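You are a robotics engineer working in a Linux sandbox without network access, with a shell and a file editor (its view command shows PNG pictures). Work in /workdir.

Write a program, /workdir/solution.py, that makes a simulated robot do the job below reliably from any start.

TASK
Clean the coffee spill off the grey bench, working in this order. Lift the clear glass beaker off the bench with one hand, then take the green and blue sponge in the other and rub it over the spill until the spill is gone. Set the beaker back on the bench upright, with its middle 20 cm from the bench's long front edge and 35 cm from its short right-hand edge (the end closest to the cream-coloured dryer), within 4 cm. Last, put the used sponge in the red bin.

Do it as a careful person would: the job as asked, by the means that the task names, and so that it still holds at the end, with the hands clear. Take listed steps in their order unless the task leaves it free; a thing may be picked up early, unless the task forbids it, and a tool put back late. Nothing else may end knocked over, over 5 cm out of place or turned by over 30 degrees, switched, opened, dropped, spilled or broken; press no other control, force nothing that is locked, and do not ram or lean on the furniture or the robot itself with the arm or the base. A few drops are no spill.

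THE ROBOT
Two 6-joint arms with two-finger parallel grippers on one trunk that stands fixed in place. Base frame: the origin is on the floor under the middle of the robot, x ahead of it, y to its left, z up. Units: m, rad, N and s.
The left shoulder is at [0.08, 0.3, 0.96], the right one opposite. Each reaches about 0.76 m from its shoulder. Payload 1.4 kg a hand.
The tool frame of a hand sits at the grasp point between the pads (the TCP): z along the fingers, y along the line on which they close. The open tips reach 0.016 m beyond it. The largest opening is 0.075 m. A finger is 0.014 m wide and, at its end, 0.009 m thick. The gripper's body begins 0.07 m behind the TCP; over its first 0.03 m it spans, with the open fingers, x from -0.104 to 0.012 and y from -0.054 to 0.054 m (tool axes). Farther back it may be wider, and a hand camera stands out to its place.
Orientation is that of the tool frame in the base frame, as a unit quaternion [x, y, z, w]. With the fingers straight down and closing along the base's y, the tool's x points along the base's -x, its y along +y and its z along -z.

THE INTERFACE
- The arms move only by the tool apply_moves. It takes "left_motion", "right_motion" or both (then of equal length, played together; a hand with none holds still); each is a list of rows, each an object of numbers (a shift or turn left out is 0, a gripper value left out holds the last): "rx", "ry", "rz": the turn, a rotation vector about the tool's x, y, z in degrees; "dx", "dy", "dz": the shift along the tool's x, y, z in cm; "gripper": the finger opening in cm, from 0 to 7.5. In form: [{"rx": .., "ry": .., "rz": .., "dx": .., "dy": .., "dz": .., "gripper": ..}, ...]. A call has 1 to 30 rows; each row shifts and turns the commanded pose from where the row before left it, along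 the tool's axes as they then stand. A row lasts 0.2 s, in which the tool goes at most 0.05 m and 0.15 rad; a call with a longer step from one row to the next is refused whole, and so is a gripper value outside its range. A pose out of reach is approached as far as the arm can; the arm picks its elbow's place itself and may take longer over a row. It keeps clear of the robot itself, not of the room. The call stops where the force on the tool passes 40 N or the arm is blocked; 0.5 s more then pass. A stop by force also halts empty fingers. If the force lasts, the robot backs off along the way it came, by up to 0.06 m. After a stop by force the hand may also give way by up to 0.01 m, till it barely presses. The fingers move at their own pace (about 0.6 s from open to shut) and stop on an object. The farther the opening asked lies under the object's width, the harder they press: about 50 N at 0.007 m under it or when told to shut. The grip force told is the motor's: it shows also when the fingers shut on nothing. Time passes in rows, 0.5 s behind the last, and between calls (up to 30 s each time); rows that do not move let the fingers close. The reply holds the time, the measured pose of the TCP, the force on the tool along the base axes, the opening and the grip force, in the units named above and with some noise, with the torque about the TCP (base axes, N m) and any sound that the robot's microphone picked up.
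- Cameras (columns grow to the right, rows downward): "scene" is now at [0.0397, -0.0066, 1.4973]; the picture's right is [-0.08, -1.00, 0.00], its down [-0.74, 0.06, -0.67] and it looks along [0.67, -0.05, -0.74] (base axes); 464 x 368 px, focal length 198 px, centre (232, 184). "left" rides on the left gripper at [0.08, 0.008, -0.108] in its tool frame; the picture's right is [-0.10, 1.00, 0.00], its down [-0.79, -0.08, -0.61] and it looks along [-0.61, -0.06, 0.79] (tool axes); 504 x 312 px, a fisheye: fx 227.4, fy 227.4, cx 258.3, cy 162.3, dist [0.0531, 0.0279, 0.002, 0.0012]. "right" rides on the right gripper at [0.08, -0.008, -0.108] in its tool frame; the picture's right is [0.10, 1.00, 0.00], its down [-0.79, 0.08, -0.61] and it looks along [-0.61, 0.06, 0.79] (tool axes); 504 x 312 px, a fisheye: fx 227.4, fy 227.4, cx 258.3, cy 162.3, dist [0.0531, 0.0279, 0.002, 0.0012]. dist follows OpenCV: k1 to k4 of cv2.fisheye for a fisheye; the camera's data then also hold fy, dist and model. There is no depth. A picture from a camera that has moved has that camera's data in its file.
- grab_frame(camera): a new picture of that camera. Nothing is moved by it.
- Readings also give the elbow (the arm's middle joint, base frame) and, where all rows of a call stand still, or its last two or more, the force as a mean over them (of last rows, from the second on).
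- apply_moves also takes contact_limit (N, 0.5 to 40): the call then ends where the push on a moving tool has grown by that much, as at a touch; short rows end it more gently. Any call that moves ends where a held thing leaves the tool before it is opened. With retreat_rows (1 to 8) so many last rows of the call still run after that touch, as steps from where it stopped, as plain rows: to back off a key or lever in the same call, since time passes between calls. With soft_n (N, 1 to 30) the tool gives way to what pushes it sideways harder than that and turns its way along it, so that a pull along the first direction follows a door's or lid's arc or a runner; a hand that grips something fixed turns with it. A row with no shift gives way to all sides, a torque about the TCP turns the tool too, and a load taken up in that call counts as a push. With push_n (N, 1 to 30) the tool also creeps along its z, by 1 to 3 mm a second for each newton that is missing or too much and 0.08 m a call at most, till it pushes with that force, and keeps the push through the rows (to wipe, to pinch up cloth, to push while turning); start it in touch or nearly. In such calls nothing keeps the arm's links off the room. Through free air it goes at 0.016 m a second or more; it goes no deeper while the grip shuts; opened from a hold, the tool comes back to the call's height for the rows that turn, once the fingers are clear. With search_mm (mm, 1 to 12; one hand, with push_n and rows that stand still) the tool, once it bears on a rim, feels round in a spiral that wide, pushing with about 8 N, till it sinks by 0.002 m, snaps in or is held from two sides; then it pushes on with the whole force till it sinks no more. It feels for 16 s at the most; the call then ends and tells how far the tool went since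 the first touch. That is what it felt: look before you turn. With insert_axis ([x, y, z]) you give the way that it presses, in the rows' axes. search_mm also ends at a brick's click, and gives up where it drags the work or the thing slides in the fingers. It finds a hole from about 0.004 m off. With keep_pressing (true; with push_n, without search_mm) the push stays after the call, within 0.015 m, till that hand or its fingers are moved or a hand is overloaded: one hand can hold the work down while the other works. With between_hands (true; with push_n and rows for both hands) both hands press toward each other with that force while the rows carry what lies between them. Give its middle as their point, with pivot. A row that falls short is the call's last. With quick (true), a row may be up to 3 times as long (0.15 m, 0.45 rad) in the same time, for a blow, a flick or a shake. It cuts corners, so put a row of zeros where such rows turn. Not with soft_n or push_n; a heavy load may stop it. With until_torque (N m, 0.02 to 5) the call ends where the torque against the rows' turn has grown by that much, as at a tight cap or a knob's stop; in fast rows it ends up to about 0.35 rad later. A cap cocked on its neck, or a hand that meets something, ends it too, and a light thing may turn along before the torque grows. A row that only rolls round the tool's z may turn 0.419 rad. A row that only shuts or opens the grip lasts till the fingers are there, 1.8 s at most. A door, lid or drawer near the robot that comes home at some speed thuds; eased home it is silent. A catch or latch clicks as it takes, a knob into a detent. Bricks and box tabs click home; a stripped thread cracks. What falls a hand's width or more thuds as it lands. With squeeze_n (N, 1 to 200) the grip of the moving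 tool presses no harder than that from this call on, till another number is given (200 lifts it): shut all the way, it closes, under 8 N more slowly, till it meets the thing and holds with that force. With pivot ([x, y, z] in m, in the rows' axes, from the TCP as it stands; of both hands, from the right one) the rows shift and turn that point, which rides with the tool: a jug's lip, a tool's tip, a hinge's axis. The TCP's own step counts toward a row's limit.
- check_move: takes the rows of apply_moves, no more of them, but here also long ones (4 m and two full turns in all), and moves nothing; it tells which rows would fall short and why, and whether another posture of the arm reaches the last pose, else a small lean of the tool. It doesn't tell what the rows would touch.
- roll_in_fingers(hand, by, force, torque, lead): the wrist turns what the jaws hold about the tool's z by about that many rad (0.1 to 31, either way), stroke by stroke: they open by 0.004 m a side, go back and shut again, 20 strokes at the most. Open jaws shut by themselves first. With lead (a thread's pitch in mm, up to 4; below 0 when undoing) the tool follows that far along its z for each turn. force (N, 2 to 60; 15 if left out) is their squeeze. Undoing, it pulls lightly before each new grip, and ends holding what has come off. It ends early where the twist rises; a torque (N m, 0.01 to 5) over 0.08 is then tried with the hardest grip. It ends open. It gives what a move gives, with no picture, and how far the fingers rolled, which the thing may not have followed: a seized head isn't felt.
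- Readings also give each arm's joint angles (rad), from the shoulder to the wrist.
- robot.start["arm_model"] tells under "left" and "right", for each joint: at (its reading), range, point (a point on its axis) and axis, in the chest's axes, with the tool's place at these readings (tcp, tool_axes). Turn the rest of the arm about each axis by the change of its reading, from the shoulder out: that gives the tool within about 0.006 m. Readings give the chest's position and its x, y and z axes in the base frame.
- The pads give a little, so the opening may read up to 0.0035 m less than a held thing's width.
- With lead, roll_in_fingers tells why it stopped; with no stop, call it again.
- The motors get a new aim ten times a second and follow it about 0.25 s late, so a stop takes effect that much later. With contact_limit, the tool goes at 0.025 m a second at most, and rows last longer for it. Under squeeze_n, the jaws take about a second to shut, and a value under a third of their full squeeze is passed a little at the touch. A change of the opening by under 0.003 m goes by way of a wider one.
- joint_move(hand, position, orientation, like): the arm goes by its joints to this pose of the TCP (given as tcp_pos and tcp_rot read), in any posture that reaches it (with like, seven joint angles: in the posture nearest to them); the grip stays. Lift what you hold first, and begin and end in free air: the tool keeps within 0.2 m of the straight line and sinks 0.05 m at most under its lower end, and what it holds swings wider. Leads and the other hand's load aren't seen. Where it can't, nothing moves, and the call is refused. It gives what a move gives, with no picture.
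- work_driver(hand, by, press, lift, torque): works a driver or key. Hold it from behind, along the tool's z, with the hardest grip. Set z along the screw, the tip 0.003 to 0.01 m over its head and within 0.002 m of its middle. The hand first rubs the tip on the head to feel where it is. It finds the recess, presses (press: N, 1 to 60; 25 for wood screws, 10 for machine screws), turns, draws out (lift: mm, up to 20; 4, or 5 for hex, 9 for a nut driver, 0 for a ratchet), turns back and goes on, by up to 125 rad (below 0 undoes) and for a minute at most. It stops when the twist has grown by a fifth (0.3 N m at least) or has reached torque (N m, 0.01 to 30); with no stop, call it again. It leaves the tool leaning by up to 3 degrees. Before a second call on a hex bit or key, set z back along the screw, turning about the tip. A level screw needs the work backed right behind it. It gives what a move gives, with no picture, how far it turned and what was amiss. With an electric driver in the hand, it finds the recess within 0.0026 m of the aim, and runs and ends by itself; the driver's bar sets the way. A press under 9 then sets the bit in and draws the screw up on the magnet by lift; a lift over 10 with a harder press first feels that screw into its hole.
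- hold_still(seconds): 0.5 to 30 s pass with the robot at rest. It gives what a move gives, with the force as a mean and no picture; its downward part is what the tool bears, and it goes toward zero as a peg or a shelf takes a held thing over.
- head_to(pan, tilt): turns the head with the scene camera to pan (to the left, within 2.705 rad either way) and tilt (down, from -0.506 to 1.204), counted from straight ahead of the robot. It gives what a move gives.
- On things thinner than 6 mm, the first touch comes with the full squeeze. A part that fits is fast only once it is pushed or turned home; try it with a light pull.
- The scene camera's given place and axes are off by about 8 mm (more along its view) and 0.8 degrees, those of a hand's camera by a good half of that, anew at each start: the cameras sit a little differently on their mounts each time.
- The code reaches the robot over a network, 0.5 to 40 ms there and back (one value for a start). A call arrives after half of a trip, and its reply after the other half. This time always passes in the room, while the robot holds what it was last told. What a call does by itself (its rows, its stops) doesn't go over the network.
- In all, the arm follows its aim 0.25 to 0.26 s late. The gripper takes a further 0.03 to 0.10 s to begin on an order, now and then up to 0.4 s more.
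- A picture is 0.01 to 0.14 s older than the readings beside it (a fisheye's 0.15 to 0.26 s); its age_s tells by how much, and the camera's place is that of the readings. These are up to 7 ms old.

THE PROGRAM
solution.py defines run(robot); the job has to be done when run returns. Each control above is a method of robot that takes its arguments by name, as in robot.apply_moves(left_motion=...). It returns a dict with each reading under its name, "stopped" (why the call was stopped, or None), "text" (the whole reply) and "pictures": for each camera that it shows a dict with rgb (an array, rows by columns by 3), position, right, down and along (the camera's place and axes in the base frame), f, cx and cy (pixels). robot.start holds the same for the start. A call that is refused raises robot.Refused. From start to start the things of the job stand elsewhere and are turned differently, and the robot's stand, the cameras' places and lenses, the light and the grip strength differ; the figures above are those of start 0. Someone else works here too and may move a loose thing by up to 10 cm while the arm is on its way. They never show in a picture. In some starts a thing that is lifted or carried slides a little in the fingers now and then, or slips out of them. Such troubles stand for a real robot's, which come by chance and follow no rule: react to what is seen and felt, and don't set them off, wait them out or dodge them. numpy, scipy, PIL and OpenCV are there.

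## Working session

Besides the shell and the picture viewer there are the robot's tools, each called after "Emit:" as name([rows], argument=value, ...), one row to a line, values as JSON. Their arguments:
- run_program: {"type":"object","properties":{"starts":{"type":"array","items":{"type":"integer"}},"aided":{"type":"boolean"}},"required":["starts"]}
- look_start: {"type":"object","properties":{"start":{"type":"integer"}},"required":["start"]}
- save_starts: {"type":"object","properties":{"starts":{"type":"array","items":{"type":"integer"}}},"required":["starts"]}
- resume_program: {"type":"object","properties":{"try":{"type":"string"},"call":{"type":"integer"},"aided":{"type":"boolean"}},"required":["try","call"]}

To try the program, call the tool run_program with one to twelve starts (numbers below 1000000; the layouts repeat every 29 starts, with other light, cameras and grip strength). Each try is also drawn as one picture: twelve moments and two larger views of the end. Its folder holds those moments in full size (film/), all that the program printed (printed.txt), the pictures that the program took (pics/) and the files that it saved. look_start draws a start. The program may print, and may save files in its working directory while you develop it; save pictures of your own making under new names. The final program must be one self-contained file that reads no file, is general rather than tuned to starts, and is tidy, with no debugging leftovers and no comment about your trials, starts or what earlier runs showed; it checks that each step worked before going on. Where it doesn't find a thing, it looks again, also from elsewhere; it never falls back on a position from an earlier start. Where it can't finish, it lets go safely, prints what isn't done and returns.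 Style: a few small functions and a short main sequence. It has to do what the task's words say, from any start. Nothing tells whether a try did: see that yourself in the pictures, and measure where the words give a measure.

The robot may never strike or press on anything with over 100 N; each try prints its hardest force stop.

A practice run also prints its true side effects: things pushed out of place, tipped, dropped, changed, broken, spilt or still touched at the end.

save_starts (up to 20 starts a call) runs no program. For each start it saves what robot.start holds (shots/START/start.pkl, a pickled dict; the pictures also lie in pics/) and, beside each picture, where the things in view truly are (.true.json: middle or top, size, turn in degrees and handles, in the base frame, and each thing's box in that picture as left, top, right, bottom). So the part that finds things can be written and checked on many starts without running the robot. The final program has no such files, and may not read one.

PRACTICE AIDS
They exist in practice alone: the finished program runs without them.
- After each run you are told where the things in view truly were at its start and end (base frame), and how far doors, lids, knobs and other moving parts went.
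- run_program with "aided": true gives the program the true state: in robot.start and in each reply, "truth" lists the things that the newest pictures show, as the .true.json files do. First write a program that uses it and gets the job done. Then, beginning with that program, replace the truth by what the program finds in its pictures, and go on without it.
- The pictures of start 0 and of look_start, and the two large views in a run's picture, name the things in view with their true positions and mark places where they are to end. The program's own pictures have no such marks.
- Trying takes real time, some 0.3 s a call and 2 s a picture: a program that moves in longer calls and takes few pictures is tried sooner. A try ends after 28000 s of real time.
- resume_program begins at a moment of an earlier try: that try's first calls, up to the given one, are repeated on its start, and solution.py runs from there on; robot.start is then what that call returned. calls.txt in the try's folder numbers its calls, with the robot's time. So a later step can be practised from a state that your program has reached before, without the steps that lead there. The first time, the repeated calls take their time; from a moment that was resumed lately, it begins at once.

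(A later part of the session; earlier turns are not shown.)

Emit:
run_program(starts=[4,11,7], aided=true)

```text
start 4: the program ran to its end; ended at 123 s after 66 calls; force stops 0; side effects: none; picture: runs/010_start4/film.png
truly, at the start (base frame, m): lab beaker middle [0.551, -0.256, 0.847], turned 44.0 degrees; sponge middle [0.413, 0.08, 0.816]; reject bin middle [0.741, 0.231, 0.825], turned 87.0 degrees; antistatic brush middle [0.72, -0.272, 0.817], turned -20.0 degrees; pass bin middle [0.74, 0.415, 0.825], turned -90.0 degrees; alcohol spray bottle middle [0.75, -0.47, 0.912], turned 110.0 degrees; alcohol spray bottle trigger middle [0.76, -0.499, 0.98], turned to -0.0 degrees (shut 0.0, open 20.0); press ram middle [0.735, 0.581, 0.968], slid to -0.0 (shut 0.0, open 0.031)
truly, at the end (base frame, m): lab beaker middle [0.593, -0.21, 0.847], turned 54.0 degrees; sponge middle [0.752, 0.228, 0.82]; check bench top top [0.8, 0.675, 0.8], turned -90.0 degrees; reject bin middle [0.741, 0.231, 0.825], turned 87.0 degrees
truly, parts that move: alcohol spray bottle trigger turns from 0 (shut) to 20 (open) degrees: -0 at the start, -0 to -0 on the way, -0 at the end; press ram slides from 0 (shut) to 31 (open) mm: -0 at the start, -0 to -0 on the way, -0 at the end; press lever turns from 0 (shut) to 65 (open) degrees: -0 at the start, -0 to -0 on the way, -0 at the end; dryer start button slides from 0 (shut) to 4 (open) mm: -0 at the start, -0 to -0 on the way, -0 at the end; dryer drawer slides from 0 (shut) to 160 (open) mm: 0 at the start, 0 to 0 on the way, 0 at the end; dryer heat switch turns from 0 (shut) to 90 (open) degrees: 0 at the start, 0 to 0 on the way, 0 at the end; dryer power switch turns from 0 (shut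) to 90 (open) degrees: 0 at the start, 0 to 0 on the way, 0 at the end; parts scale tare button slides from 0 (shut) to 2 (open) mm: -0 at the start, -0 to -0 on the way, -0 at the end
,  0.2435,  0.8   , -1.0232]), array([-0.,  0.,  0.]))
       find_bin (array([ 0.7394,  0.2435,  0.8   , -1.0232]), array([-0.,  0.,  0.]))
       find_bottle [ 0.773  -0.4326  0.8     0.    ]
       plan_drop [0.7046 0.2146 0.869 ] az 0 tilt 50.0 roll 0
 53 t107.3 bin_sponge>close_in>go l n12 tcp [0.6804 0.2188 0.9233] err [1. 1. 4.] w 0.0458 g 3.6 F [-8.6, 1.3, -1.2] 
 54 bin_sponge>close_in>look grab_frame {'camera': 'left'}
        TRUE sponge [0.726, 0.222, 0.908] None None
       find_bin (array([  0.7445,   0.2292,   0.8008, 176.4704]), array([-0.0074, -0.0414,  0.    ]))
       plan_drop [0.7069 0.2326 0.8698] az -6 tilt 50.0 roll -0
 55 t109.1 bin_sponge>close_in>go l n3 tcp [0.7069 0.232  0.8971] err [-0. -1.  2.] w 0.0458 g 3.1 F [-8.8, 1.3, -0.9] 
 56 bin_sponge>close_in>look grab_frame {'camera': 'left'}
        TRUE sponge [0.752, 0.228, 0.882] None None
       find_bin (array([  0.7485,   0.2287,   0.8011, 177.4534]), array([ 0.0306, -0.016 ,  0.    ]))
 57 t110.8 bin_sponge>settle>go l n4 tcp [0.712  0.2318 0.8762] err [ 1. -1.  8.] w 0.0458 g 2.1 F [0.0, -0.8, 2.3] 
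 58 t111.7 bin_sponge>settle>go l n2 tcp [0.71   0.2318 0.8671] err [ 0. -1.  5.] w 0.0458 g 3.1 F [-0.3, 0.0, 1.5] 
 59 t112.6 bin_sponge>settle>go l n2 tcp [0.7098 0.232  0.8658] err [-1. -1.  1.] w 0.0458 g 3.2 F [-6.4, 0.7, -0.2] 
 60 t113.6 bin_sponge>settle>go l n2 tcp [0.7119 0.2317 0.8711] err [ 0. -1.  2.] w 0.0458 g 2.6 F [-6.8, -0.2, -0.7] 
 61 t115.7 bin_sponge>release>set_jaws l n3 tcp [0.712  0.2309 0.8713] err [ 0. -2.  2.] w 0.0744 g 0.1 F [-0.2, -0.6, 0.8] 
 62 t117.0 persist>bin_sponge>go l n4 tcp [0.7106 0.2319 0.9094] err [ -1.  -1. -10.] w 0.0744 g 0.0 F [-1.9, -0.7, -1.4] 
 63 t118.2 park>rise>go l n3 tcp [0.7115 0.2318 0.9558] err [-0. -1.  6.] w 0.0744 g 0.1 F [-11.1, 1.4, -1.9] 
 64 t122.1 bin_sponge>park>go l n17 tcp [0.2008 0.5799 0.977 ] err [ 1. -0. -3.] w 0.0744 g 0.0 F [-0.6, -3.8, -2.1] 
 65 bin_sponge>search>scene grab_frame {'camera': 'scene'}
        TRUE sponge [0.752, 0.228, 0.82] None None
       find_bin (array([ 0.7391,  0.2434,  0.8   , -1.1691]), array([-0.,  0.,  0.]))
       find_bin (array([ 0.7391,  0.2434,  0.8   , -1.1691]), array([-0.,  0.,  0.]))
       find_bottle [ 0.7731 -0.4324  0.8     0.    ]
 66 persist>bin_sponge>scene grab_frame {'camera': 'scene'}
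       sponge_in_bin True
shift [ 0.003 -0.028  0.     0.   ] mounts [array([ 0.0027, -0.0017, -0.0082]), array([-0.0094, -0.0011,  0.0054])] lean [ 0.2872  1.7482 -0.2933]

start 11: the program ran to its end; ended at 193 s after 124 calls; force stops 0; side effects: none; picture: runs/010_start11/film.png
truly, at the start (base frame, m): lab beaker middle [0.409, -0.286, 0.847], turned -83.0 degrees; sponge middle [0.456, 0.018, 0.816]; reject bin middle [0.782, 0.219, 0.825], turned -13.0 degrees; pass bin middle [0.74, 0.515, 0.825], turned -90.0 degrees
truly, at the end (base frame, m): lab beaker middle [0.57, -0.081, 0.847], turned -60.0 degrees; sponge middle [0.772, 0.227, 0.836]; reject bin middle [0.782, 0.219, 0.825], turned -13.0 degrees
truly, parts that move: alcohol spray bottle trigger turns from 0 (shut) to 20 (open) degrees: -0 at the start, -0 to -0 on the way, -0 at the end; dryer drawer slides from 0 (shut) to 160 (open) mm: 0 at the start, 0 to 0 on the way, 0 at the end; dryer heat switch turns from 0 (shut) to 90 (open) degrees: 0 at the start, 0 to 0 on the way, 0 at the end; dryer power switch turns from 0 (shut) to 90 (open) degrees: 0 at the start, 0 to 0 on the way, 0 at the end; press lever turns from 0 (shut) to 65 (open) degrees: -0 at the start, -0 to -0 on the way, -0 at the end; press ram slides from 0 (shut) to 31 (open) mm: -0 at the start, -0 to -0 on the way, -0 at the end; parts scale tare button slides from 0 (shut) to 2 (open) mm: -0 at the start, -0 to -0 on the way, -0 at the end
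 m and 0.0 rad)
105 bin_sponge>take_sponge>search head_to {'pan': 0.3, 'tilt': 0.9}
106 take_sponge>search>scene grab_frame {'camera': 'scene'}
107 bin_sponge>take_sponge>search head_to {'pan': 0, 'tilt': 0.9}
       find_sponge (None, None)
bin_sponge: the sponge was not found
108 t175.4 back_off>release>set_jaws l n3 tcp [0.198  0.5772 1.091 ] err [ 0.  1. -1.] w 0.0750 g 0.0 F [-0.7, -3.4, -1.5] 
109 t176.7 back_off>park>go l n4 tcp [0.1986 0.583  0.9774] err [-1.  3. -3.] w 0.0750 g 0.2 F [1.7, 3.5, 1.8] 
110 t179.2 back_off>release>set_jaws r n3 tcp [ 0.2003 -0.58    1.0907] err [ 0. -1.  0.] w 0.0402 g 0.0 F [-0.5, -2.1, 1.4] 
111 t180.6 back_off>park>go r n4 tcp [ 0.1999 -0.5802  0.9781] err [-0. -0. -2.] w 0.0748 g 0.0 F [1.5, -6.3, 1.9] 
112 take_sponge>search>scene grab_frame {'camera': 'scene'}
       find_sponge (None, None)
113 t182.0 search>park>go l n4 tcp [0.1988 0.5807 1.0583] err [-1.  1. -2.] w 0.0750 g 0.1 F [-0.7, -3.0, -2.9] 
114 t183.3 search>park>go r n4 tcp [ 0.1995 -0.5797  1.0594] err [-1.  0. -1.] w 0.0748 g 0.0 F [-1.5, 3.2, -2.4] 
115 bin_sponge>take_sponge>search head_to {'pan': -0.3, 'tilt': 0.9}
116 take_sponge>search>scene grab_frame {'camera': 'scene'}
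117 bin_sponge>take_sponge>search head_to {'pan': 0, 'tilt': 0.9}
       find_sponge (None, None)
118 t186.6 search>park>go l n3 tcp [0.199  0.5804 1.0876] err [ -1.   0. -52.] w 0.0750 g 0.0 F [-2.8, -6.2, -6.5]  left hand out of reach, approached as far as the arm can: row 1 (row 1: joint 4 at its end (1 is at the shoulder); short by 0.012 m and 0.0 rad)
119 t187.4 search>park>go r n3 tcp [ 0.1997 -0.5795  1.0893] err [ -0.   0. -51.] w 0.0748 g 0.0 F [-1.4, 4.8, -5.9]  right hand out of reach, approached as far as the arm can: row 1 (row 1: joint 4 at its end (1 is at the shoulder); short by 0.011 m and 0.0 rad)
120 bin_sponge>take_sponge>search head_to {'pan': 0.3, 'tilt': 0.9}
121 take_sponge>search>scene grab_frame {'camera': 'scene'}
122 bin_sponge>take_sponge>search head_to {'pan': 0, 'tilt': 0.9}
       find_sponge (None, None)
bin_sponge: the sponge was not found
123 t191.3 let_go>park>go l n4 tcp [0.2006 0.5832 0.9797] err [ 1.  3. -0.] w 0.0750 g 0.1 F [1.9, 3.5, 1.0] 
124 t192.6 let_go>park>go r n4 tcp [ 0.1996 -0.5824  0.9807] err [-0. -2.  1.] w 0.0748 g 0.0 F [0.8, -3.8, 1.6] 
Not done: putting the sponge in the red bin
shift [0.007 0.021 0.    0.   ] mounts [array([-0.0029, -0.0033,  0.0026]), array([0.001 , 0.0029, 0.0056])] lean [-1.9301  7.2865  1.3125]

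start 7: the program ran to its end; ended at 136 s after 88 calls; force stops 0; side effects: none; picture: runs/010_start7/film.png
truly, at the start (base frame, m): lab beaker middle [0.443, -0.274, 0.847], turned -7.0 degrees; sponge middle [0.42, 0.192, 0.816]; reject bin middle [0.711, 0.174, 0.825], turned 10.0 degrees; pass bin middle [0.69, 0.465, 0.825], turned -90.0 degrees; alcohol spray bottle middle [0.7, -0.42, 0.912], turned 110.0 degrees; antistatic brush middle [0.628, -0.25, 0.817], turned -20.0 degrees; press ram middle [0.685, 0.631, 0.968], slid to -0.0 (shut 0.0, open 0.031)
truly, at the end (base frame, m): lab beaker middle [0.438, -0.267, 0.847], turned -23.0 degrees; sponge middle [0.42, 0.194, 0.816]; check bench top top [0.75, 0.725, 0.8], turned -90.0 degrees; reject bin middle [0.711, 0.174, 0.825], turned 10.0 degrees
truly, parts that move: press ram slides from 0 (shut) to 31 (open) mm: -0 at the start, -0 to -0 on the way, -0 at the end; press lever turns from 0 (shut) to 65 (open) degrees: -0 at the start, -0 to -0 on the way, -0 at the end; alcohol spray bottle trigger turns from 0 (shut) to 20 (open) degrees: -0 at the start, -0 to -0 on the way, -0 at the end
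mmanded pose is now the measured one
let_go: stopped in row 2 (left hand): the held thing left the tool; the commanded pose is now the measured one
 71 t103.5 persist>back_off>go l n2 tcp [0.4102 0.1645 0.9002] err [0. 0. 0.] w 0.0456 g 3.8 F [0.2, -0.6, 0.3] 
 72 t104.5 persist>back_off>go r n2 tcp [ 0.4522 -0.33    0.9401] err [-8. -1. -5.] w 0.0077 g 22.2 F [1.0, -0.4, 0.4] 
 73 t108.2 clear_left_hand>carry>go l n16 tcp [0.4514 0.451  0.9037] err [-2. -1. -1.] w 0.0456 g 3.2 F [-3.6, -1.8, -1.0] 
 74 t112.0 persist>let_go>go l n16 tcp [0.4121 0.1666 0.892 ] err [1. 1. 2.] w 0.0456 g 4.2 F [-3.7, 3.6, -0.2] 
 75 t113.3 let_go>put_down>go l n4 tcp [0.4143 0.1646 0.8541] err [ 3. -1.  4.] w 0.0456 g 4.1 F [-0.5, 0.6, 1.6] 
 76 t114.3 let_go>put_down>go l n2 tcp [0.4105 0.1662 0.8508] err [ 2. -0.  1.] w 0.0456 g 3.8 F [1.1, 0.1, -0.4] 
 77 t116.2 let_go>put_down>go l n7 tcp [0.4118 0.166  0.8293] err [ 4. -0. 12.] w 0.0457 g 4.3 F [-0.7, -0.2, 4.7] 
 78 t117.5 put_down>release>set_jaws l n3 tcp [0.4101 0.1675 0.823 ] err [2. 1. 5.] w 0.0746 g 0.0 F [-0.7, -0.2, 1.2] 
 79 t119.5 let_go>put_down>go l n7 tcp [0.4076 0.1697 0.904 ] err [-1.  3. -4.] w 0.0746 g 0.0 F [-0.2, 0.1, -1.9] 
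 80 t120.8 park>rise>go l n4 tcp [0.4086 0.17   0.944 ] err [ 0.  4. -6.] w 0.0746 g 0.0 F [0.1, -0.6, -2.1] 
 81 t124.0 let_go>park>go l n13 tcp [0.1986 0.5788 0.9794] err [-1. -1. -1.] w 0.0746 g 0.0 F [-0.6, -0.8, -0.4] 
 82 t125.7 persist>let_go>go r n6 tcp [ 0.4303 -0.2368  0.9347] err [ -8.   0. -10.] w 0.0077 g 21.7 F [4.2, 0.0, -0.5] 
 83 t127.1 let_go>put_down>go r n4 tcp [ 0.4288 -0.2373  0.9053] err [-9. -0.  0.] w 0.0077 g 21.9 F [-0.4, -0.4, 0.7] 
 84 t128.0 let_go>put_down>go r n2 tcp [ 0.4328 -0.2377  0.8983] err [-14.  -1.  -7.] w 0.0077 g 22.5 F [-2.2, -0.2, -1.0] 
 85 t130.0 let_go>put_down>go r n7 tcp [ 0.4396 -0.2354  0.8843] err [-7.  2. 11.] w 0.0076 g 22.4 F [2.1, 0.6, 8.1] 
 86 t131.3 put_down>release>set_jaws r n3 tcp [ 0.4389 -0.2361  0.8776] err [-8.  1.  5.] w 0.0399 g 0.0 F [0.0, -0.8, 2.8] 
 87 t133.4 let_go>put_down>go r n7 tcp [ 0.4387 -0.237   0.9502] err [ -8.   0. -13.] w 0.0399 g 0.0 F [0.3, 1.1, -2.1] 
 88 t136.3 let_go>park>go r n12 tcp [ 0.187  -0.5794  0.9806] err [-13.   1.   1.] w 0.0746 g 0.0 F [-0.6, 2.0, -1.2] 
Not done: wiping up the spill; setting the beaker on its mark; putting the sponge in the red bin
shift [0. 0. 0. 0.] mounts [array([-0.0008, -0.0001, -0.0006]), array([-0.001 , -0.0019, -0.0006])] lean [-1.3593  4.2333  0.8717]
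```

```bash
cd /workdir; cut -c1-210 runs/010_start7/printed.txt | head -125
```

```text
  1 run>persist>survey head_to {'pan': 0, 'tilt': 0.9}
  2 t  2.8 park>rise>go l n5 tcp [0.3959 0.3008 0.9432] err [-2.  0. -7.] w 0.0750 g 0.2 F [-0.2, -0.8, -1.7] 
  3 t  5.4 survey>park>go l n10 tcp [0.2003 0.5795 0.9807] err [ 0. -0.  1.] w 0.0750 g 0.1 F [-2.6, -2.6, -2.2] 
  4 t  6.9 park>rise>go r n5 tcp [ 0.3142 -0.546   0.9447] err [-1.  2. -5.] w 0.0752 g 0.1 F [0.5, 0.5, -0.9] 
  5 t  9.5 survey>park>go r n10 tcp [ 0.2003 -0.5809  0.9791] err [ 0. -1. -1.] w 0.0752 g 0.1 F [0.6, -1.8, 0.1] 
  6 survey>search>scene grab_frame {'camera': 'scene'}
        TRUE lab beaker [0.443, -0.274, 0.847] -7.0 0
        TRUE sponge [0.42, 0.192, 0.816] None None
        TRUE reject bin [0.711, 0.174, 0.825] 10.0 0
       find_layout (array([ 0.5354, -0.0911,  0.8   ]), array([0.0815, 0.0952, 0.    ]), array([ 0.5334, -0.1531,  0.8   ]))
       find_bin (array([ 0.7289,  0.1771,  0.8   , 98.2466]), array([-0.,  0.,  0.]))
       find_bottle [ 0.716  -0.4117  0.8     0.    ]
  7 lift_beaker>search>scene grab_frame {'camera': 'scene'}
       find_beaker [ 0.444 -0.272  0.8    0.   ]
       plan_pinch [ 0.4385 -0.2378  0.879 ] az -6 tilt 25.0 roll 0
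  8 t 14.1 lift_beaker>close_in>go r n15 tcp [ 0.4251 -0.2682  0.9519] err [-6.  2.  1.] w 0.0752 g 0.0 F [-5.6, -0.4, -2.0] 
  9 lift_beaker>close_in>look grab_frame {'camera': 'right'}
       find_beaker [ 0.442 -0.272  0.81   0.   ]
       plan_pinch [ 0.4364 -0.2378  0.889 ] az -6 tilt 25.0 roll 0
 10 t 16.0 lift_beaker>close_in>go r n3 tcp [ 0.4238 -0.236   0.9386] err [-1.  1.  5.] w 0.0399 g 0.1 F [-0.6, -0.4, 1.5] 
 11 t 16.9 close_in>settle>go r n2 tcp [ 0.4248 -0.2369  0.9351] err [-0.  0.  6.] w 0.0399 g 0.2 F [-0.1, 0.4, 1.8] 
 12 lift_beaker>close_in>look grab_frame {'camera': 'right'}
       find_beaker [ 0.443 -0.271  0.808  0.   ]
 13 t 19.1 take>settle>go r n6 tcp [ 0.4377 -0.2338  0.8878] err [-0.  3.  6.] w 0.0399 g 0.1 F [-0.1, 0.9, 1.1] 
 14 t 20.1 take>settle>go r n2 tcp [ 0.4373 -0.2362  0.8851] err [-0.  4.  5.] w 0.0399 g 0.1 F [4.0, 1.7, 1.2] 
 15 t 22.8 lift_beaker>take>set_jaws r n3 tcp [ 0.4378 -0.2372  0.8851] err [0. 3. 5.] w 0.0083 g 25.7 F [-1.4, 0.4, 0.9] 
 16 t 24.8 wipe>lift_beaker>go r n7 tcp [ 0.4334 -0.2385  0.9406] err [ -4.   1. -10.] w 0.0082 g 24.7 F [0.3, 0.5, -3.2] 
 17 t 26.5 wipe>carry>go r n6 tcp [ 0.4547 -0.3302  0.9428] err [-6. -1. -2.] w 0.0082 g 24.9 F [-3.8, -0.3, -3.5] 
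 18 take_sponge>search>scene grab_frame {'camera': 'scene'}
        TRUE lab beaker [0.451, -0.359, 0.906] -23.0 2
       find_sponge (array([ 0.4305,  0.1989,  0.8   , 79.8049]), array([0., 0., 0.]))
       plan_sponge_grip [0.4266 0.1773 0.827 ] az 80 tilt 34.5 roll 0
 19 t 31.1 take_sponge>close_in>go l n19 tcp [0.4263 0.1691 0.8944] err [ 1. -3.  6.] w 0.0750 g 0.1 F [0.2, 0.4, 1.7] 
 20 take_sponge>close_in>look grab_frame {'camera': 'left'}
       find_sponge (array([ 0.415 ,  0.1881,  0.8028, 80.0171]), array([-0.0746,  0.0362,  0.    ]))
       plan_sponge_grip [0.4112 0.1665 0.8298] az 80 tilt 34.5 roll 0
 21 t 32.8 take_sponge>close_in>go l n3 tcp [0.4147 0.1642 0.8652] err [ 4. -2.  5.] w 0.0750 g 0.1 F [-0.4, 0.8, 1.6] 
 22 t 33.7 close_in>settle>go l n2 tcp [0.4096 0.167  0.8567] err [ 2. -2.  2.] w 0.0750 g 0.0 F [2.5, -1.4, 1.2] 
 23 take_sponge>close_in>look grab_frame {'camera': 'left'}
       find_sponge (array([ 0.4139,  0.1855,  0.8012, 79.5696]), array([-0.0648,  0.0413,  0.    ]))
 24 t 35.5 take>settle>go l n4 tcp [0.4109 0.1639 0.8309] err [ 3. -2.  5.] w 0.0750 g 0.0 F [0.4, 0.1, 2.1] 
 25 t 37.5 take_sponge>take>set_jaws l n3 tcp [0.4103 0.1654 0.8313] err [ 2. -0.  5.] w 0.0461 g 3.7 F [-1.8, 1.1, 0.8] stopped in row 3 (left hand): the held thing left the tool; the commanded pose is now the
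wipe: stopped in row 3 (left hand): the held thing left the tool; the commanded pose is now the measured one
 26 t 38.9 back_off>release>set_jaws l n3 tcp [0.4103 0.1653 0.8314] err [ 0. -0.  0.] w 0.0751 g 0.0 F [-0.5, -0.4, 0.7] 
 27 t 40.8 park>rise>go l n7 tcp [0.4112 0.166  0.9431] err [ 1.  1. -7.] w 0.0751 g 0.0 F [-0.6, 0.2, -2.3] 
 28 t 44.0 back_off>park>go l n13 tcp [0.1953 0.5788 0.975 ] err [-5. -1. -5.] w 0.0751 g 0.0 F [-2.2, -5.1, -2.4] 
 29 t 44.9 persist>back_off>go r n2 tcp [ 0.4545 -0.3301  0.9427] err [-6. -1. -2.] w 0.0080 g 23.8 F [-0.3, -0.2, -0.7] 
 30 t 45.9 wipe>carry>go r n2 tcp [ 0.4544 -0.3301  0.9427] err [-6. -1. -2.] w 0.0080 g 23.4 F [-0.2, 0.6, 0.5] 
 31 take_sponge>search>scene grab_frame {'camera': 'scene'}
        TRUE lab beaker [0.45, -0.359, 0.905] -24.0 2
       find_sponge (array([ 0.4307,  0.1991,  0.8   , 80.1604]), array([0., 0., 0.]))
       plan_sponge_grip [0.4269 0.1775 0.827 ] az 80 tilt 34.5 roll -0
 32 t 50.5 take_sponge>close_in>go l n19 tcp [0.425  0.1723 0.8895] err [-1.  0.  1.] w 0.0751 g 0.1 F [-2.1, 0.8, 0.4] 
 33 take_sponge>close_in>look grab_frame {'camera': 'left'}
       find_sponge (array([ 0.4153,  0.1881,  0.8029, 80.2403]), array([-0.0736,  0.0379,  0.    ]))
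       plan_sponge_grip [0.4116 0.1665 0.8299] az 80 tilt 34.5 roll 0
 34 t 52.1 take_sponge>close_in>go l n3 tcp [0.4118 0.1667 0.8631] err [0. 0. 3.] w 0.0751 g 0.1 F [0.3, 0.6, 1.9] 
 35 take_sponge>close_in>look grab_frame {'camera': 'left'}
       find_sponge (array([ 0.4146,  0.1863,  0.8012, 80.0488]), array([-0.0676,  0.0421,  0.    ]))
 36 t 53.9 take>settle>go l n4 tcp [0.4122 0.1653 0.8278] err [2. 1. 3.] w 0.0751 g 0.1 F [0.4, 0.1, 2.4] 
 37 t 55.0 take_sponge>take>set_jaws l n3 tcp [0.4118 0.1662 0.8285] err [1. 2. 4.] w 0.0492 g 3.3 F [-3.7, 3.1, -0.1] stopped in row 2 (left hand): the held thing left the tool; the commanded pose is now the m
wipe: stopped in row 2 (left hand): the held thing left the tool; the commanded pose is now the measured one
 38 t 56.6 back_off>release>set_jaws l n3 tcp [0.412  0.1664 0.8285] err [0. 0. 0.] w 0.0751 g 0.1 F [0.0, 0.7, 0.0] 
 39 t 58.7 park>rise>go l n8 tcp [0.4105 0.1671 0.9422] err [-1.  1. -8.] w 0.0751 g 0.0 F [0.5, 0.4, -2.1] 
 40 t 61.9 back_off>park>go l n13 tcp [0.2013 0.576  0.9754] err [ 1. -4. -5.] w 0.0751 g 0.1 F [-3.0, -3.5, -2.1] 
 41 t 62.8 persist>back_off>go r n2 tcp [ 0.4538 -0.33    0.942 ] err [-7. -1. -3.] w 0.0079 g 22.8 F [-0.7, 0.2, -0.5] 
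 42 t 63.8 wipe>carry>go r n2 tcp [ 0.4538 -0.33    0.942 ] err [-7. -1. -3.] w 0.0079 g 22.9 F [-1.1, 0.6, -1.0] 
 43 take_sponge>search>scene grab_frame {'camera': 'scene'}
        TRUE lab beaker [0.449, -0.359, 0.905] -24.0 2
        TRUE sponge [0.421, 0.193, 0.816] None None
       find_sponge (array([ 0.4329,  0.2   ,  0.8   , 81.4661]), array([0., 0., 0.]))
       plan_sponge_grip [0.4296 0.1784 0.827 ] az 81 tilt 34.5 roll 0
 44 t 68.4 take_sponge>close_in>go l n19 tcp [0.43   0.1721 0.8894] err [ 1. -1.  1.] w 0.0751 g 0.2 F [2.6, -2.2, 1.0] 
 45 take_sponge>close_in>look grab_frame {'camera': 'left'}
        TRUE lab beaker [0.449, -0.359, 0.904] -24.0 2
       find_sponge (array([ 0.4166,  0.1888,  0.8025, 81.0346]), array([-0.0745,  0.0383,  0.    ]))
       plan_sponge_grip [0.4132 0.1671 0.8295] az 81 tilt 34.5 roll -0
 46 t 70.1 take_sponge>close_in>go l n3 tcp [0.4146 0.1674 0.8592] err [ 1.  0. -0.] w 0.0751 g 0.0 F [-1.5, 0.9, -0.2] 
 47 take_sponge>close_in>look grab_frame {'camera': 'left'}
       find_sponge (array([ 0.4152,  0.1864,  0.8014, 80.8443]), array([-0.0683,  0.0415,  0.    ]))
 48 t 71.8 take>settle>go l n4 tcp [0.4123 0.1633 0.8321] err [ 2. -1.  3.] w 0.0751 g 0.0 F [0.6, 0.5, 2.1] 
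 49 t 72.8 take>settle>go l n2 tcp [0.411  0.1641 0.8276] err [ 1. -2.  3.] w 0.0751 g 0.1 F [-0.3, 0.0, 2.3] 
 50 t 74.1 take_sponge>take>set_jaws l n3 tcp [0.4106 0.1648 0.8276] err [ 1. -1.  3.] w 0.0475 g 10.3 F [-3.0, 2.8, 0.0] stopped in row 2 (left hand): the held thing left the tool; the commanded pose is now th
wipe: stopped in row 2 (left hand): the held thing left the tool; the commanded pose is now the measured one
 51 t 75.4 back_off>release>set_jaws l n3 tcp [0.4111 0.1652 0.8278] err [1. 0. 0.] w 0.0749 g 0.0 F [0.6, 1.9, 0.0] 
 52 t 77.6 park>rise>go l n8 tcp [0.41   0.1658 0.945 ] err [-1.  1. -5.] w 0.0749 g 0.0 F [6.3, -4.0, 0.6] 
 53 t 80.7 back_off>park>go l n13 tcp [0.1972 0.5802 0.9763] err [-3.  0. -4.] w 0.0749 g 0.0 F [-1.0, -3.8, -1.5] 
 54 t 81.7 persist>back_off>go r n2 tcp [ 0.4532 -0.3298  0.941 ] err [-7. -1. -4.] w 0.0079 g 22.6 F [0.0, -0.6, -0.3] 
 55 t 82.6 wipe>carry>go r n2 tcp [ 0.4531 -0.3297  0.941 ] err [-7. -1. -4.] w 0.0079 g 22.1 F [0.9, -0.7, -0.3] 
 56 take_sponge>search>scene grab_frame {'camera': 'scene'}
        TRUE lab beaker [0.448, -0.359, 0.904] -24.0 2
        TRUE sponge [0.421, 0.194, 0.816] None None
       find_sponge (array([ 0.4309,  0.2007,  0.8   , 80.1457]), array([0., 0., 0.]))
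       plan_sponge_grip [0.4271 0.1792 0.827 ] az 80 tilt 34.5 roll -0
 57 t 87.3 take_sponge>close_in>go l n19 tcp [0.4281 0.172  0.8929] err [ 2. -2.  5.] w 0.0749 g 0.1 F [0.0, 0.1, 0.4] 
 58 take_sponge>close_in>look grab_frame {'camera': 'left'}
        TRUE lab beaker [0.448, -0.359, 0.903] -24.0 2
       find_sponge (array([ 0.4164,  0.1895,  0.8026, 80.6168]), array([-0.0748,  0.0403,  0.    ]))
       plan_sponge_grip [0.4128 0.1679 0.8296] az 81 tilt 34.5 roll -0
 59 t 89.2 take_sponge>close_in>go l n3 tcp [0.4153 0.1681 0.8641] err [3. 0. 4.] w 0.0749 g 0.1 F [1.3, 1.1, 2.8] 
 60 t 90.1 close_in>settle>go l n2 tcp [0.4125 0.1681 0.859 ] err [2. 0. 4.] w 0.0749 g 0.0 F [-0.1, 0.0, 2.1] 
 61 take_sponge>close_in>look grab_frame {'camera': 'left'}
       find_sponge (array([ 0.415 ,  0.1871,  0.8011, 80.2837]), array([-0.0684,  0.0397,  0.    ]))
 62 t 92.0 take>settle>go l n4 tcp [0.4118 0.1652 0.8298] err [3. 0. 5.] w 0.0749 g 0.0 F [0.7, 0.6, 1.3] 
 63 t 93.9 take_sponge>take>set_jaws l n3 tcp [0.4113 0.1655 0.8296] err [2. 0. 5.] w 0.0440 g 4.5 F [0.0, 0.9, 1.7] 
 64 t 96.6 wipe>take_sponge>go l n7 tcp [0.4086 0.1668 0.905 ] err [-1.  2. -5.] w 0.0478 g 5.2 F [6.3, -3.0, -0.1] 
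 65 t 97.5 wipe>view_spill>go l n23 tcp [0.4096 0.1616 0.9047] err [-87. 221.  -0.] w 0.0458 g 4.2 F [-2.4, 1.3, -0.6] stopped in row 2 (left hand): the held thing left the tool; the commanded pose is now the m
wipe: stopped in row 2 (left hand): the held thing left the tool; the commanded pose is now the measured one
 66 t 99.1 persist>back_off>go l n2 tcp [0.4094 0.1613 0.9048] err [-0. -0.  0.] w 0.0460 g 3.3 F [-2.0, 2.2, 0.5] stopped in row 2 (left hand): the held thing left the tool; the commanded pose is now the measu
wipe: stopped in row 2 (left hand): the held thing left the tool; the commanded pose is now the measured one
 67 t100.0 persist>let_go>go l n2 tcp [0.4108 0.1634 0.9   ] err [-1. -2. 10.] w 0.0481 g 3.3 F [3.2, -1.4, -0.1] stopped in row 2 (left hand): the held thing left the tool; the commanded pose is now the measur
let_go: stopped in row 2 (left hand): the held thing left the tool; the commanded pose is now the measured one
 68 t100.9 persist>back_off>go l n2 tcp [0.4101 0.1642 0.9002] err [-1.  1.  0.] w 0.0459 g 3.9 F [-0.3, -0.2, 0.1] stopped in row 2 (left hand): the held thing left the tool; the commanded pose is now the meas
let_go: stopped in row 2 (left hand): the held thing left the tool; the commanded pose is now the measured one
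 69 t101.8 persist>back_off>go l n2 tcp [0.4103 0.1647 0.9002] err [0. 1. 0.] w 0.0492 g 3.7 F [0.2, 0.0, 0.5] stopped in row 2 (left hand): the held thing left the tool; the commanded pose is now the measured 
let_go: stopped in row 2 (left hand): the held thing left the tool; the commanded pose is now the measured one
 70 t102.6 persist>back_off>go l n2 tcp [0.4102 0.1645 0.9002] err [-0. -0.  0.] w 0.0456 g 3.7 F [0.0, 0.1, -0.7] stopped in row 2 (left hand): the held thing left the tool; the commanded pose is now the measu
let_go: stopped in row 2 (left hand): the held thing left the tool; the commanded pose is now the measured one
 71 t103.5 persist>back_off>go l n2 tcp [0.4102 0.1645 0.9002] err [0. 0. 0.] w 0.0456 g 3.8 F [0.2, -0.6, 0.3] 
 72 t104.5 persist>back_off>go r n2 tcp [ 0.4522 -0.33    0.9401] err [-8. -1. -5.] w 0.0077 g 22.2 F [1.0, -0.4, 0.4] 
 73 t108.2 clear_left_hand>carry>go l n16 tcp [0.4514 0.451  0.9037] err [-2. -1. -1.] w 0.0456 g 3.2 F [-3.6, -1.8, -1.0] 
 74 t112.0 persist>let_go>go l n16 tcp [0.4121 0.1666 0.892 ] err [1. 1. 2.] w 0.0456 g 4.2 F [-3.7, 3.6, -0.2] 
 75 t113.3 let_go>put_down>go l n4 tcp [0.4143 0.1646 0.8541] err [ 3. -1.  4.] w 0.0456 g 4.1 F [-0.5, 0.6, 1.6] 
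 76 t114.3 let_go>put_down>go l n2 tcp [0.4105 0.1662 0.8508] err [ 2. -0.  1.] w 0.0456 g 3.8 F [1.1, 0.1, -0.4] 
 77 t116.2 let_go>put_down>go l n7 tcp [0.4118 0.166  0.8293] err [ 4. -0. 12.] w 0.0457 g 4.3 F [-0.7, -0.2, 4.7] 
```

```bash
cd /workdir && cut -c1-210 runs/010_start11/printed.txt | head -120
```

```text
  1 run>persist>survey head_to {'pan': 0, 'tilt': 0.9}
  2 t  2.7 park>rise>go l n4 tcp [0.3977 0.2998 0.9448] err [-2.  0. -5.] w 0.0747 g 0.0 F [-0.2, -1.3, -2.2] 
  3 t  5.2 survey>park>go l n10 tcp [0.1994 0.5755 0.981 ] err [-1. -4.  1.] w 0.0747 g 0.1 F [0.1, -3.3, -2.5] 
  4 t  6.7 park>rise>go r n5 tcp [ 0.3127 -0.5467  0.9436] err [-1.  2. -6.] w 0.0749 g 0.1 F [0.2, -0.2, -1.8] 
  5 t  9.2 survey>park>go r n10 tcp [ 0.2013 -0.5798  0.9806] err [1. 0. 1.] w 0.0749 g 0.1 F [2.0, -2.5, 1.6] 
  6 survey>search>scene grab_frame {'camera': 'scene'}
        TRUE lab beaker [0.409, -0.286, 0.847] -83.0 0
        TRUE sponge [0.456, 0.018, 0.816] None None
        TRUE reject bin [0.782, 0.219, 0.825] -13.0 0
       find_layout (array([ 0.5609, -0.0512,  0.8   ]), array([0.0752, 0.0859, 0.    ]), array([ 0.5669, -0.0992,  0.8   ]))
       find_bin (None, None)
       find_bottle [ 0.7515 -0.3535  0.8     0.    ]
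  7 lift_beaker>search>scene grab_frame {'camera': 'scene'}
       find_beaker [ 0.396 -0.292  0.8    0.   ]
       find_bin (None, None)
       find_bottle [ 0.7516 -0.3535  0.8     0.    ]
       plan_pinch [ 0.3921 -0.2575  0.879 ] az -9 tilt 27.5 roll 0
  8 t 13.7 lift_beaker>close_in>go r n14 tcp [ 0.3763 -0.2897  0.9484] err [-2. -0. -2.] w 0.0749 g 0.2 F [-4.2, -0.8, -1.5] 
  9 lift_beaker>close_in>look grab_frame {'camera': 'right'}
       find_beaker [ 0.407 -0.286  0.808  0.   ]
       plan_pinch [ 0.4025 -0.2516  0.887 ] az -8 tilt 27.5 roll 0
 10 t 15.6 lift_beaker>close_in>go r n4 tcp [ 0.3866 -0.2512  0.9296] err [-4. -1. -2.] w 0.0401 g 0.0 F [-3.6, -1.5, -1.4] 
 11 t 16.6 close_in>settle>go r n2 tcp [ 0.3947 -0.2495  0.9338] err [-0. -1. -1.] w 0.0401 g 0.1 F [-1.6, -0.8, -1.2] 
 12 t 17.5 close_in>settle>go r n2 tcp [ 0.393  -0.2489  0.9322] err [ 2.  0. -0.] w 0.0401 g 0.1 F [2.7, -0.2, 1.6] 
 13 lift_beaker>close_in>look grab_frame {'camera': 'right'}
       find_beaker [ 0.41  -0.283  0.806  0.   ]
 14 t 19.7 take>settle>go r n6 tcp [ 0.4044 -0.2476  0.89  ] err [1. 1. 5.] w 0.0401 g 0.0 F [-0.2, 0.0, 2.5] 
 15 t 20.6 take>settle>go r n2 tcp [ 0.4048 -0.2485  0.8852] err [0. 2. 5.] w 0.0401 g 0.1 F [0.2, -1.0, 1.6] 
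 16 t 22.9 lift_beaker>take>set_jaws r n3 tcp [ 0.4052 -0.2491  0.8838] err [1. 1. 3.] w 0.0127 g 21.7 F [-1.8, -0.5, 1.7] 
 17 t 24.8 wipe>lift_beaker>go r n7 tcp [ 0.4011 -0.249   0.9422] err [-3.  1. -8.] w 0.0123 g 23.5 F [0.1, -0.4, -3.7] 
 18 t 26.6 wipe>carry>go r n6 tcp [ 0.4864 -0.2745  0.9411] err [-2.  1. -3.] w 0.0122 g 23.7 F [-6.5, -0.5, -2.7] 
 19 take_sponge>search>scene grab_frame {'camera': 'scene'}
        TRUE lab beaker [0.49, -0.303, 0.903] -82.0 3
       find_sponge (array([  0.4403,   0.0083,   0.8   , 148.07  ]), array([0., 0., 0.]))
       find_bin (None, None)
       find_bottle [ 0.7515 -0.3593  0.8     0.    ]
       plan_sponge_grip [0.4236 0.0187 0.827 ] az -32 tilt 33.0 roll 0
 20 t 32.3 take_sponge>close_in>go l n24 tcp [0.4218 0.0233 0.8945] err [3. 1. 6.] w 0.0747 g 0.1 F [1.0, 0.2, 2.2] 
 21 take_sponge>close_in>look grab_frame {'camera': 'left'}
       find_sponge (array([  0.4602,   0.0284,   0.794 , -32.0052]), array([0.1067, 0.0961, 0.    ]))
       plan_sponge_grip [0.4435 0.0388 0.821 ] az -32 tilt 33.0 roll 0
 22 t 34.0 take_sponge>close_in>go l n4 tcp [0.4447 0.0384 0.8562] err [ 1. -0.  5.] w 0.0747 g 0.0 F [-1.0, -0.2, 2.3] 
 23 t 35.0 close_in>settle>go l n2 tcp [0.4435 0.0392 0.8522] err [ 1. -0.  6.] w 0.0747 g 0.1 F [0.2, 0.1, 1.9] 
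 24 take_sponge>close_in>look grab_frame {'camera': 'left'}
       find_sponge (array([  0.4601,   0.0296,   0.7904, -32.273 ]), array([0.1015, 0.0868, 0.    ]))
 25 t 36.7 take>settle>go l n4 tcp [0.4438 0.0392 0.8161] err [ 1. -1.  5.] w 0.0747 g 0.1 F [-0.1, -1.2, 1.4] 
 26 t 38.0 take_sponge>take>set_jaws l n3 tcp [0.4445 0.0387 0.8163] err [ 2. -1.  5.] w 0.0463 g 5.2 F [-0.1, -1.9, 1.6] 
 27 t 40.2 wipe>take_sponge>go l n8 tcp [0.4403 0.0425 0.9013] err [-2.  2. -9.] w 0.0462 g 4.4 F [-0.5, -0.4, -2.3] 
 28 t 41.7 wipe>view_spill>go l n5 tcp [ 0.5163 -0.0182  0.9045] err [-4.  4. -1.] w 0.0462 g 4.7 F [-5.5, 3.4, 0.5] 
 29 wipe>view_spill>look grab_frame {'camera': 'left'}
        TRUE lab beaker [0.49, -0.304, 0.903] -82.0 3
        TRUE sponge [0.53, -0.038, 0.909] None None
       find_stains 1165 [ 0.5679 -0.0302] [0.086 0.094]
 30 t 43.5 wipe>rub>go l n6 tcp [ 0.5413 -0.0074  0.836 ] err [ 1. -0.  8.] w 0.0462 g 4.6 F [-0.3, -0.7, 1.5] 
 31 t 48.4 wipe>rub>go l n22 tcp [ 0.5283 -0.0454  0.8158] err [15.  3. 19.] w 0.0459 g 4.9 F [-4.3, 5.2, 2.9] 
 32 t 53.5 wipe>rub>go l n23 tcp [ 0.6132 -0.0148  0.8135] err [  6. -22.  17.] w 0.0459 g 5.5 F [9.4, -7.4, 2.9] 
 33 t 57.9 wipe>rub>go l n19 tcp [ 0.5971 -0.0308  0.8162] err [17.  3. 20.] w 0.0462 g 5.3 F [-2.8, 3.0, 2.3] 
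 34 t 59.4 wipe>rub>go l n5 tcp [ 0.5678 -0.0209  0.8413] err [ -8.   9. -25.] w 0.0460 g 4.5 F [5.5, -2.0, -2.3] 
 35 t 60.7 wipe>view_spill>go l n4 tcp [ 0.5252 -0.0001  0.9067] err [-1.  3.  2.] w 0.0460 g 4.4 F [-5.7, 4.8, -0.7] 
 36 wipe>view_spill>look grab_frame {'camera': 'left'}
        TRUE lab beaker [0.491, -0.304, 0.903] -82.0 3
        TRUE sponge [0.497, 0.009, 0.886] None None
       find_stains 0  
 37 t 62.5 wipe>rub>go l n6 tcp [ 0.5358 -0.0062  0.8406] err [-4.  1. 12.] w 0.0461 g 4.9 F [-10.0, 6.4, 2.3] 
 38 t 67.5 wipe>rub>go l n22 tcp [ 0.5334 -0.0471  0.8139] err [20.  1. 24.] w 0.0458 g 5.5 F [-3.0, 5.1, 3.3] 
 39 t 72.6 wipe>rub>go l n23 tcp [ 0.6124 -0.0205  0.8116] err [  6. -28.  21.] w 0.0458 g 6.0 F [9.3, -8.2, 3.4] 
 40 t 76.9 wipe>rub>go l n19 tcp [ 0.6028 -0.0297  0.8131] err [22.  4. 23.] w 0.0458 g 4.7 F [-1.7, 3.5, 2.4] 
 41 t 78.7 wipe>rub>go l n5 tcp [ 0.5688 -0.0224  0.8313] err [ -8.   9. -29.] w 0.0458 g 4.7 F [4.4, -3.1, -2.8] 
 42 t 80.0 wipe>view_spill>go l n4 tcp [ 0.5254 -0.0009  0.9088] err [-1.  2.  4.] w 0.0458 g 4.8 F [-5.9, 4.5, -0.9] 
 43 wipe>view_spill>look grab_frame {'camera': 'left'}
        TRUE sponge [0.496, 0.009, 0.892] None None
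       find_stains 0  
 44 t 85.4 clear_left_hand>carry>go l n24 tcp [0.4861 0.4516 0.8915] err [-4. -2.  0.] w 0.0458 g 4.4 F [-3.3, -2.4, -1.0] 
 45 t 88.5 set_beaker>carry>go r n13 tcp [ 0.5517 -0.0553  0.9421] err [-1. -4. -2.] w 0.0122 g 23.1 F [-10.7, -5.5, -3.8] 
 46 t 89.8 set_beaker>put_down>go r n4 tcp [ 0.5517 -0.0551  0.8924] err [ -1.  -4. -11.] w 0.0122 g 23.1 F [8.4, 4.5, -0.3] 
 47 t 90.8 set_beaker>put_down>go r n2 tcp [ 0.5511 -0.0511  0.8958] err [-2. -3. -8.] w 0.0122 g 23.2 F [5.5, 2.8, -1.5] 
 48 t 92.7 set_beaker>put_down>go r n7 tcp [ 0.5532 -0.048   0.885 ] err [-0. -0. 13.] w 0.0122 g 22.7 F [7.9, 4.2, 6.2] 
 49 t 94.0 put_down>release>set_jaws r n3 tcp [ 0.5519 -0.0483  0.8758] err [-1. -1.  4.] w 0.0398 g 0.0 F [-6.5, -3.7, -0.9] 
 50 t 96.1 set_beaker>put_down>go r n8 tcp [ 0.5494 -0.0487  0.964 ] err [-0.  1.  2.] w 0.0398 g 0.2 F [-8.1, -4.7, -2.1] 
 51 t100.1 set_beaker>park>go r n17 tcp [ 0.1989 -0.5808  0.9795] err [-1. -1. -0.] w 0.0754 g 0.1 F [-1.3, 2.4, -2.2] 
 52 set_beaker>search>scene grab_frame {'camera': 'scene'}
        TRUE lab beaker [0.57, -0.081, 0.847] -60.0 0
        TRUE sponge [0.505, 0.465, 0.889] None None
       find_beaker [ 0.548 -0.09   0.8    0.   ]
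       find_bin (None, None)
       find_bottle [ 0.7515 -0.3593  0.8     0.    ]
 53 bin_sponge>search>scene grab_frame {'camera': 'scene'}
        TRUE sponge [0.505, 0.466, 0.889] None None
       find_bin (None, None)
 54 t102.6 search>park>go r n4 tcp [ 0.1981 -0.5776  1.061 ] err [-2.  2.  1.] w 0.0754 g 0.0 F [-1.1, 3.3, -2.6] 
 55 persist>bin_sponge>search head_to {'pan': -0.3, 'tilt': 0.9}
 56 bin_sponge>search>scene grab_frame {'camera': 'scene'}
 57 persist>bin_sponge>search head_to {'pan': 0, 'tilt': 0.9}
       find_bin (array([ 0.7522,  0.2065,  0.8   , 75.0545]), array([-0.,  0.,  0.]))
       plan_drop [0.7475 0.2112 0.8994] az 32 tilt 60.0 roll -53
 58 t109.2 bin_sponge>close_in>go l n14 tcp [0.7211 0.2146 0.9569] err [-2.  0.  7.] w 0.0458 g 4.9 F [4.0, -0.8, 1.6] 
 59 bin_sponge>close_in>look grab_frame {'camera': 'left'}
        TRUE sponge [0.73, 0.236, 0.966] None None
       find_bin (array([ 0.7998,  0.237 ,  0.7755, 86.3298]), array([0.088, 0.027, 0.   ]))
bin_sponge: no free pose within reach of the left arm
 60 t111.0 persist>back_off>go l n2 tcp [0.7194 0.2151 0.9539] err [-3.  1. -3.] w 0.0458 g 4.9 F [-11.9, 3.4, -2.3] 
 61 t113.3 back_off>release>set_jaws r n3 tcp [ 0.1985 -0.5777  1.0612] err [-2.  2.  1.] w 0.0400 g 0.1 F [-1.7, 1.8, -2.2] 
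 62 t114.6 back_off>park>go r n4 tcp [ 0.1994 -0.5799  0.9798] err [-1.  0. -0.] w 0.0751 g 0.0 F [1.8, -4.5, 2.2] 
 63 t118.8 clear_left_hand>carry>go l n18 tcp [0.4893 0.4538 0.8877] err [-1.  0. -4.] w 0.0458 g 4.5 F [7.1, 2.4, -0.8] 
 64 bin_sponge>search>scene grab_frame {'camera': 'scene'}
        TRUE sponge [0.507, 0.468, 0.885] None None
       find_bin (None, None)
 65 t120.3 search>park>go r n4 tcp [ 0.1992 -0.5772  1.0602] err [-1.  3.  0.] w 0.0751 g 0.0 F [-1.8, 3.0, -2.9] 
 66 persist>bin_sponge>search head_to {'pan': -0.3, 'tilt': 0.9}
 67 bin_sponge>search>scene grab_frame {'camera': 'scene'}
        TRUE sponge [0.507, 0.468, 0.884] None None
 68 persist>bin_sponge>search head_to {'pan': 0, 'tilt': 0.9}
       find_bin (array([ 0.7514,  0.2062,  0.8   , 73.2397]), array([-0.,  0.,  0.]))
       find_bin (array([ 0.7514,  0.2062,  0.8   , 73.2397]), array([-0.,  0.,  0.]))
       find_bottle [ 0.7444 -0.3478  0.8     0.    ]
       plan_drop [0.7463 0.214  0.9001] az 17 tilt 50.0 roll -75
 69 t126.8 bin_sponge>close_in>go l n14 tcp [0.718  0.2173 0.9548] err [-4.  0.  5.] w 0.0458 g 4.0 F [7.1, -1.0, 1.7] 
 70 bin_sponge>close_in>look grab_frame {'camera': 'left'}
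        TRUE sponge [0.727, 0.235, 0.959] None None
       find_bin (array([ 0.7925,  0.2307,  0.7698, 84.5141]), array([0.0944, 0.0497, 0.    ]))
```

```bash
cd /workdir && ls runs/010_start11/pics | head -50; ls runs/010_start7/pics; cat dev/mont.py
```

```text
000_left.json
000_left.png
000_right.json
000_right.png
000_scene.json
000_scene.png
007_scene.json
007_scene.png
008_scene.json
008_scene.png
010_right.json
010_right.png
015_right.json
015_right.png
022_scene.json
022_scene.png
025_left.json
025_left.png
028_left.json
028_left.png
034_left.json
034_left.png
044_left.json
044_left.png
054_left.json
054_left.png
066_scene.json
066_scene.png
067_scene.json
067_scene.png
070_scene.json
070_scene.png
073_left.json
073_left.png
080_scene.json
080_scene.png
083_scene.json
083_scene.png
086_left.json
086_left.png
093_scene.json
093_scene.png
096_scene.json
096_scene.png
099_left.json
099_left.png
102_left.json
102_left.png
104_left.json
104_left.png
000_left.json
000_left.png
000_right.json
000_right.png
000_scene.json
000_scene.png
007_scene.json
007_scene.png
008_scene.json
008_scene.png
010_right.json
010_right.png
014_right.json
014_right.png
021_scene.json
021_scene.png
023_left.json
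023_left.png
027_left.json
027_left.png
037_scene.json
037_scene.png
039_left.json
039_left.png
042_left.json
042_left.png
052_scene.json
052_scene.png
054_left.json
054_left.png
057_left.json
057_left.png
068_scene.json
068_scene.png
070_left.json
070_left.png
074_left.json
074_left.png
import sys,cv2,numpy as np
def mont(ims,cols,scale=1):
    h=max(i.shape[0] for i in ims);w=max(i.shape[1] for i in ims)
    rows=(len(ims)+cols-1)//cols
    o=np.zeros((rows*h,cols*w,3),np.uint8)
    for k,i in enumerate(ims):
        o[k//cols*h:k//cols*h+i.shape[0],k%cols*w:k%cols*w+i.shape[1]]=i
    return cv2.resize(o,None,fx=scale,fy=scale,interpolation=cv2.INTER_CUBIC) if scale!=1 else o
if __name__=='__main__':
    out=sys.argv[1];cols=int(sys.argv[2]);sc=float(sys.argv[3])
    ims=[]
    for f in sys.argv[4:]:
        i=cv2.imread(f); cv2.putText(i,f[-34:],(3,12),0,0.4,(0,255,255),1); ims.append(i)
    cv2.imwrite(out,mont(ims,cols,sc))
```

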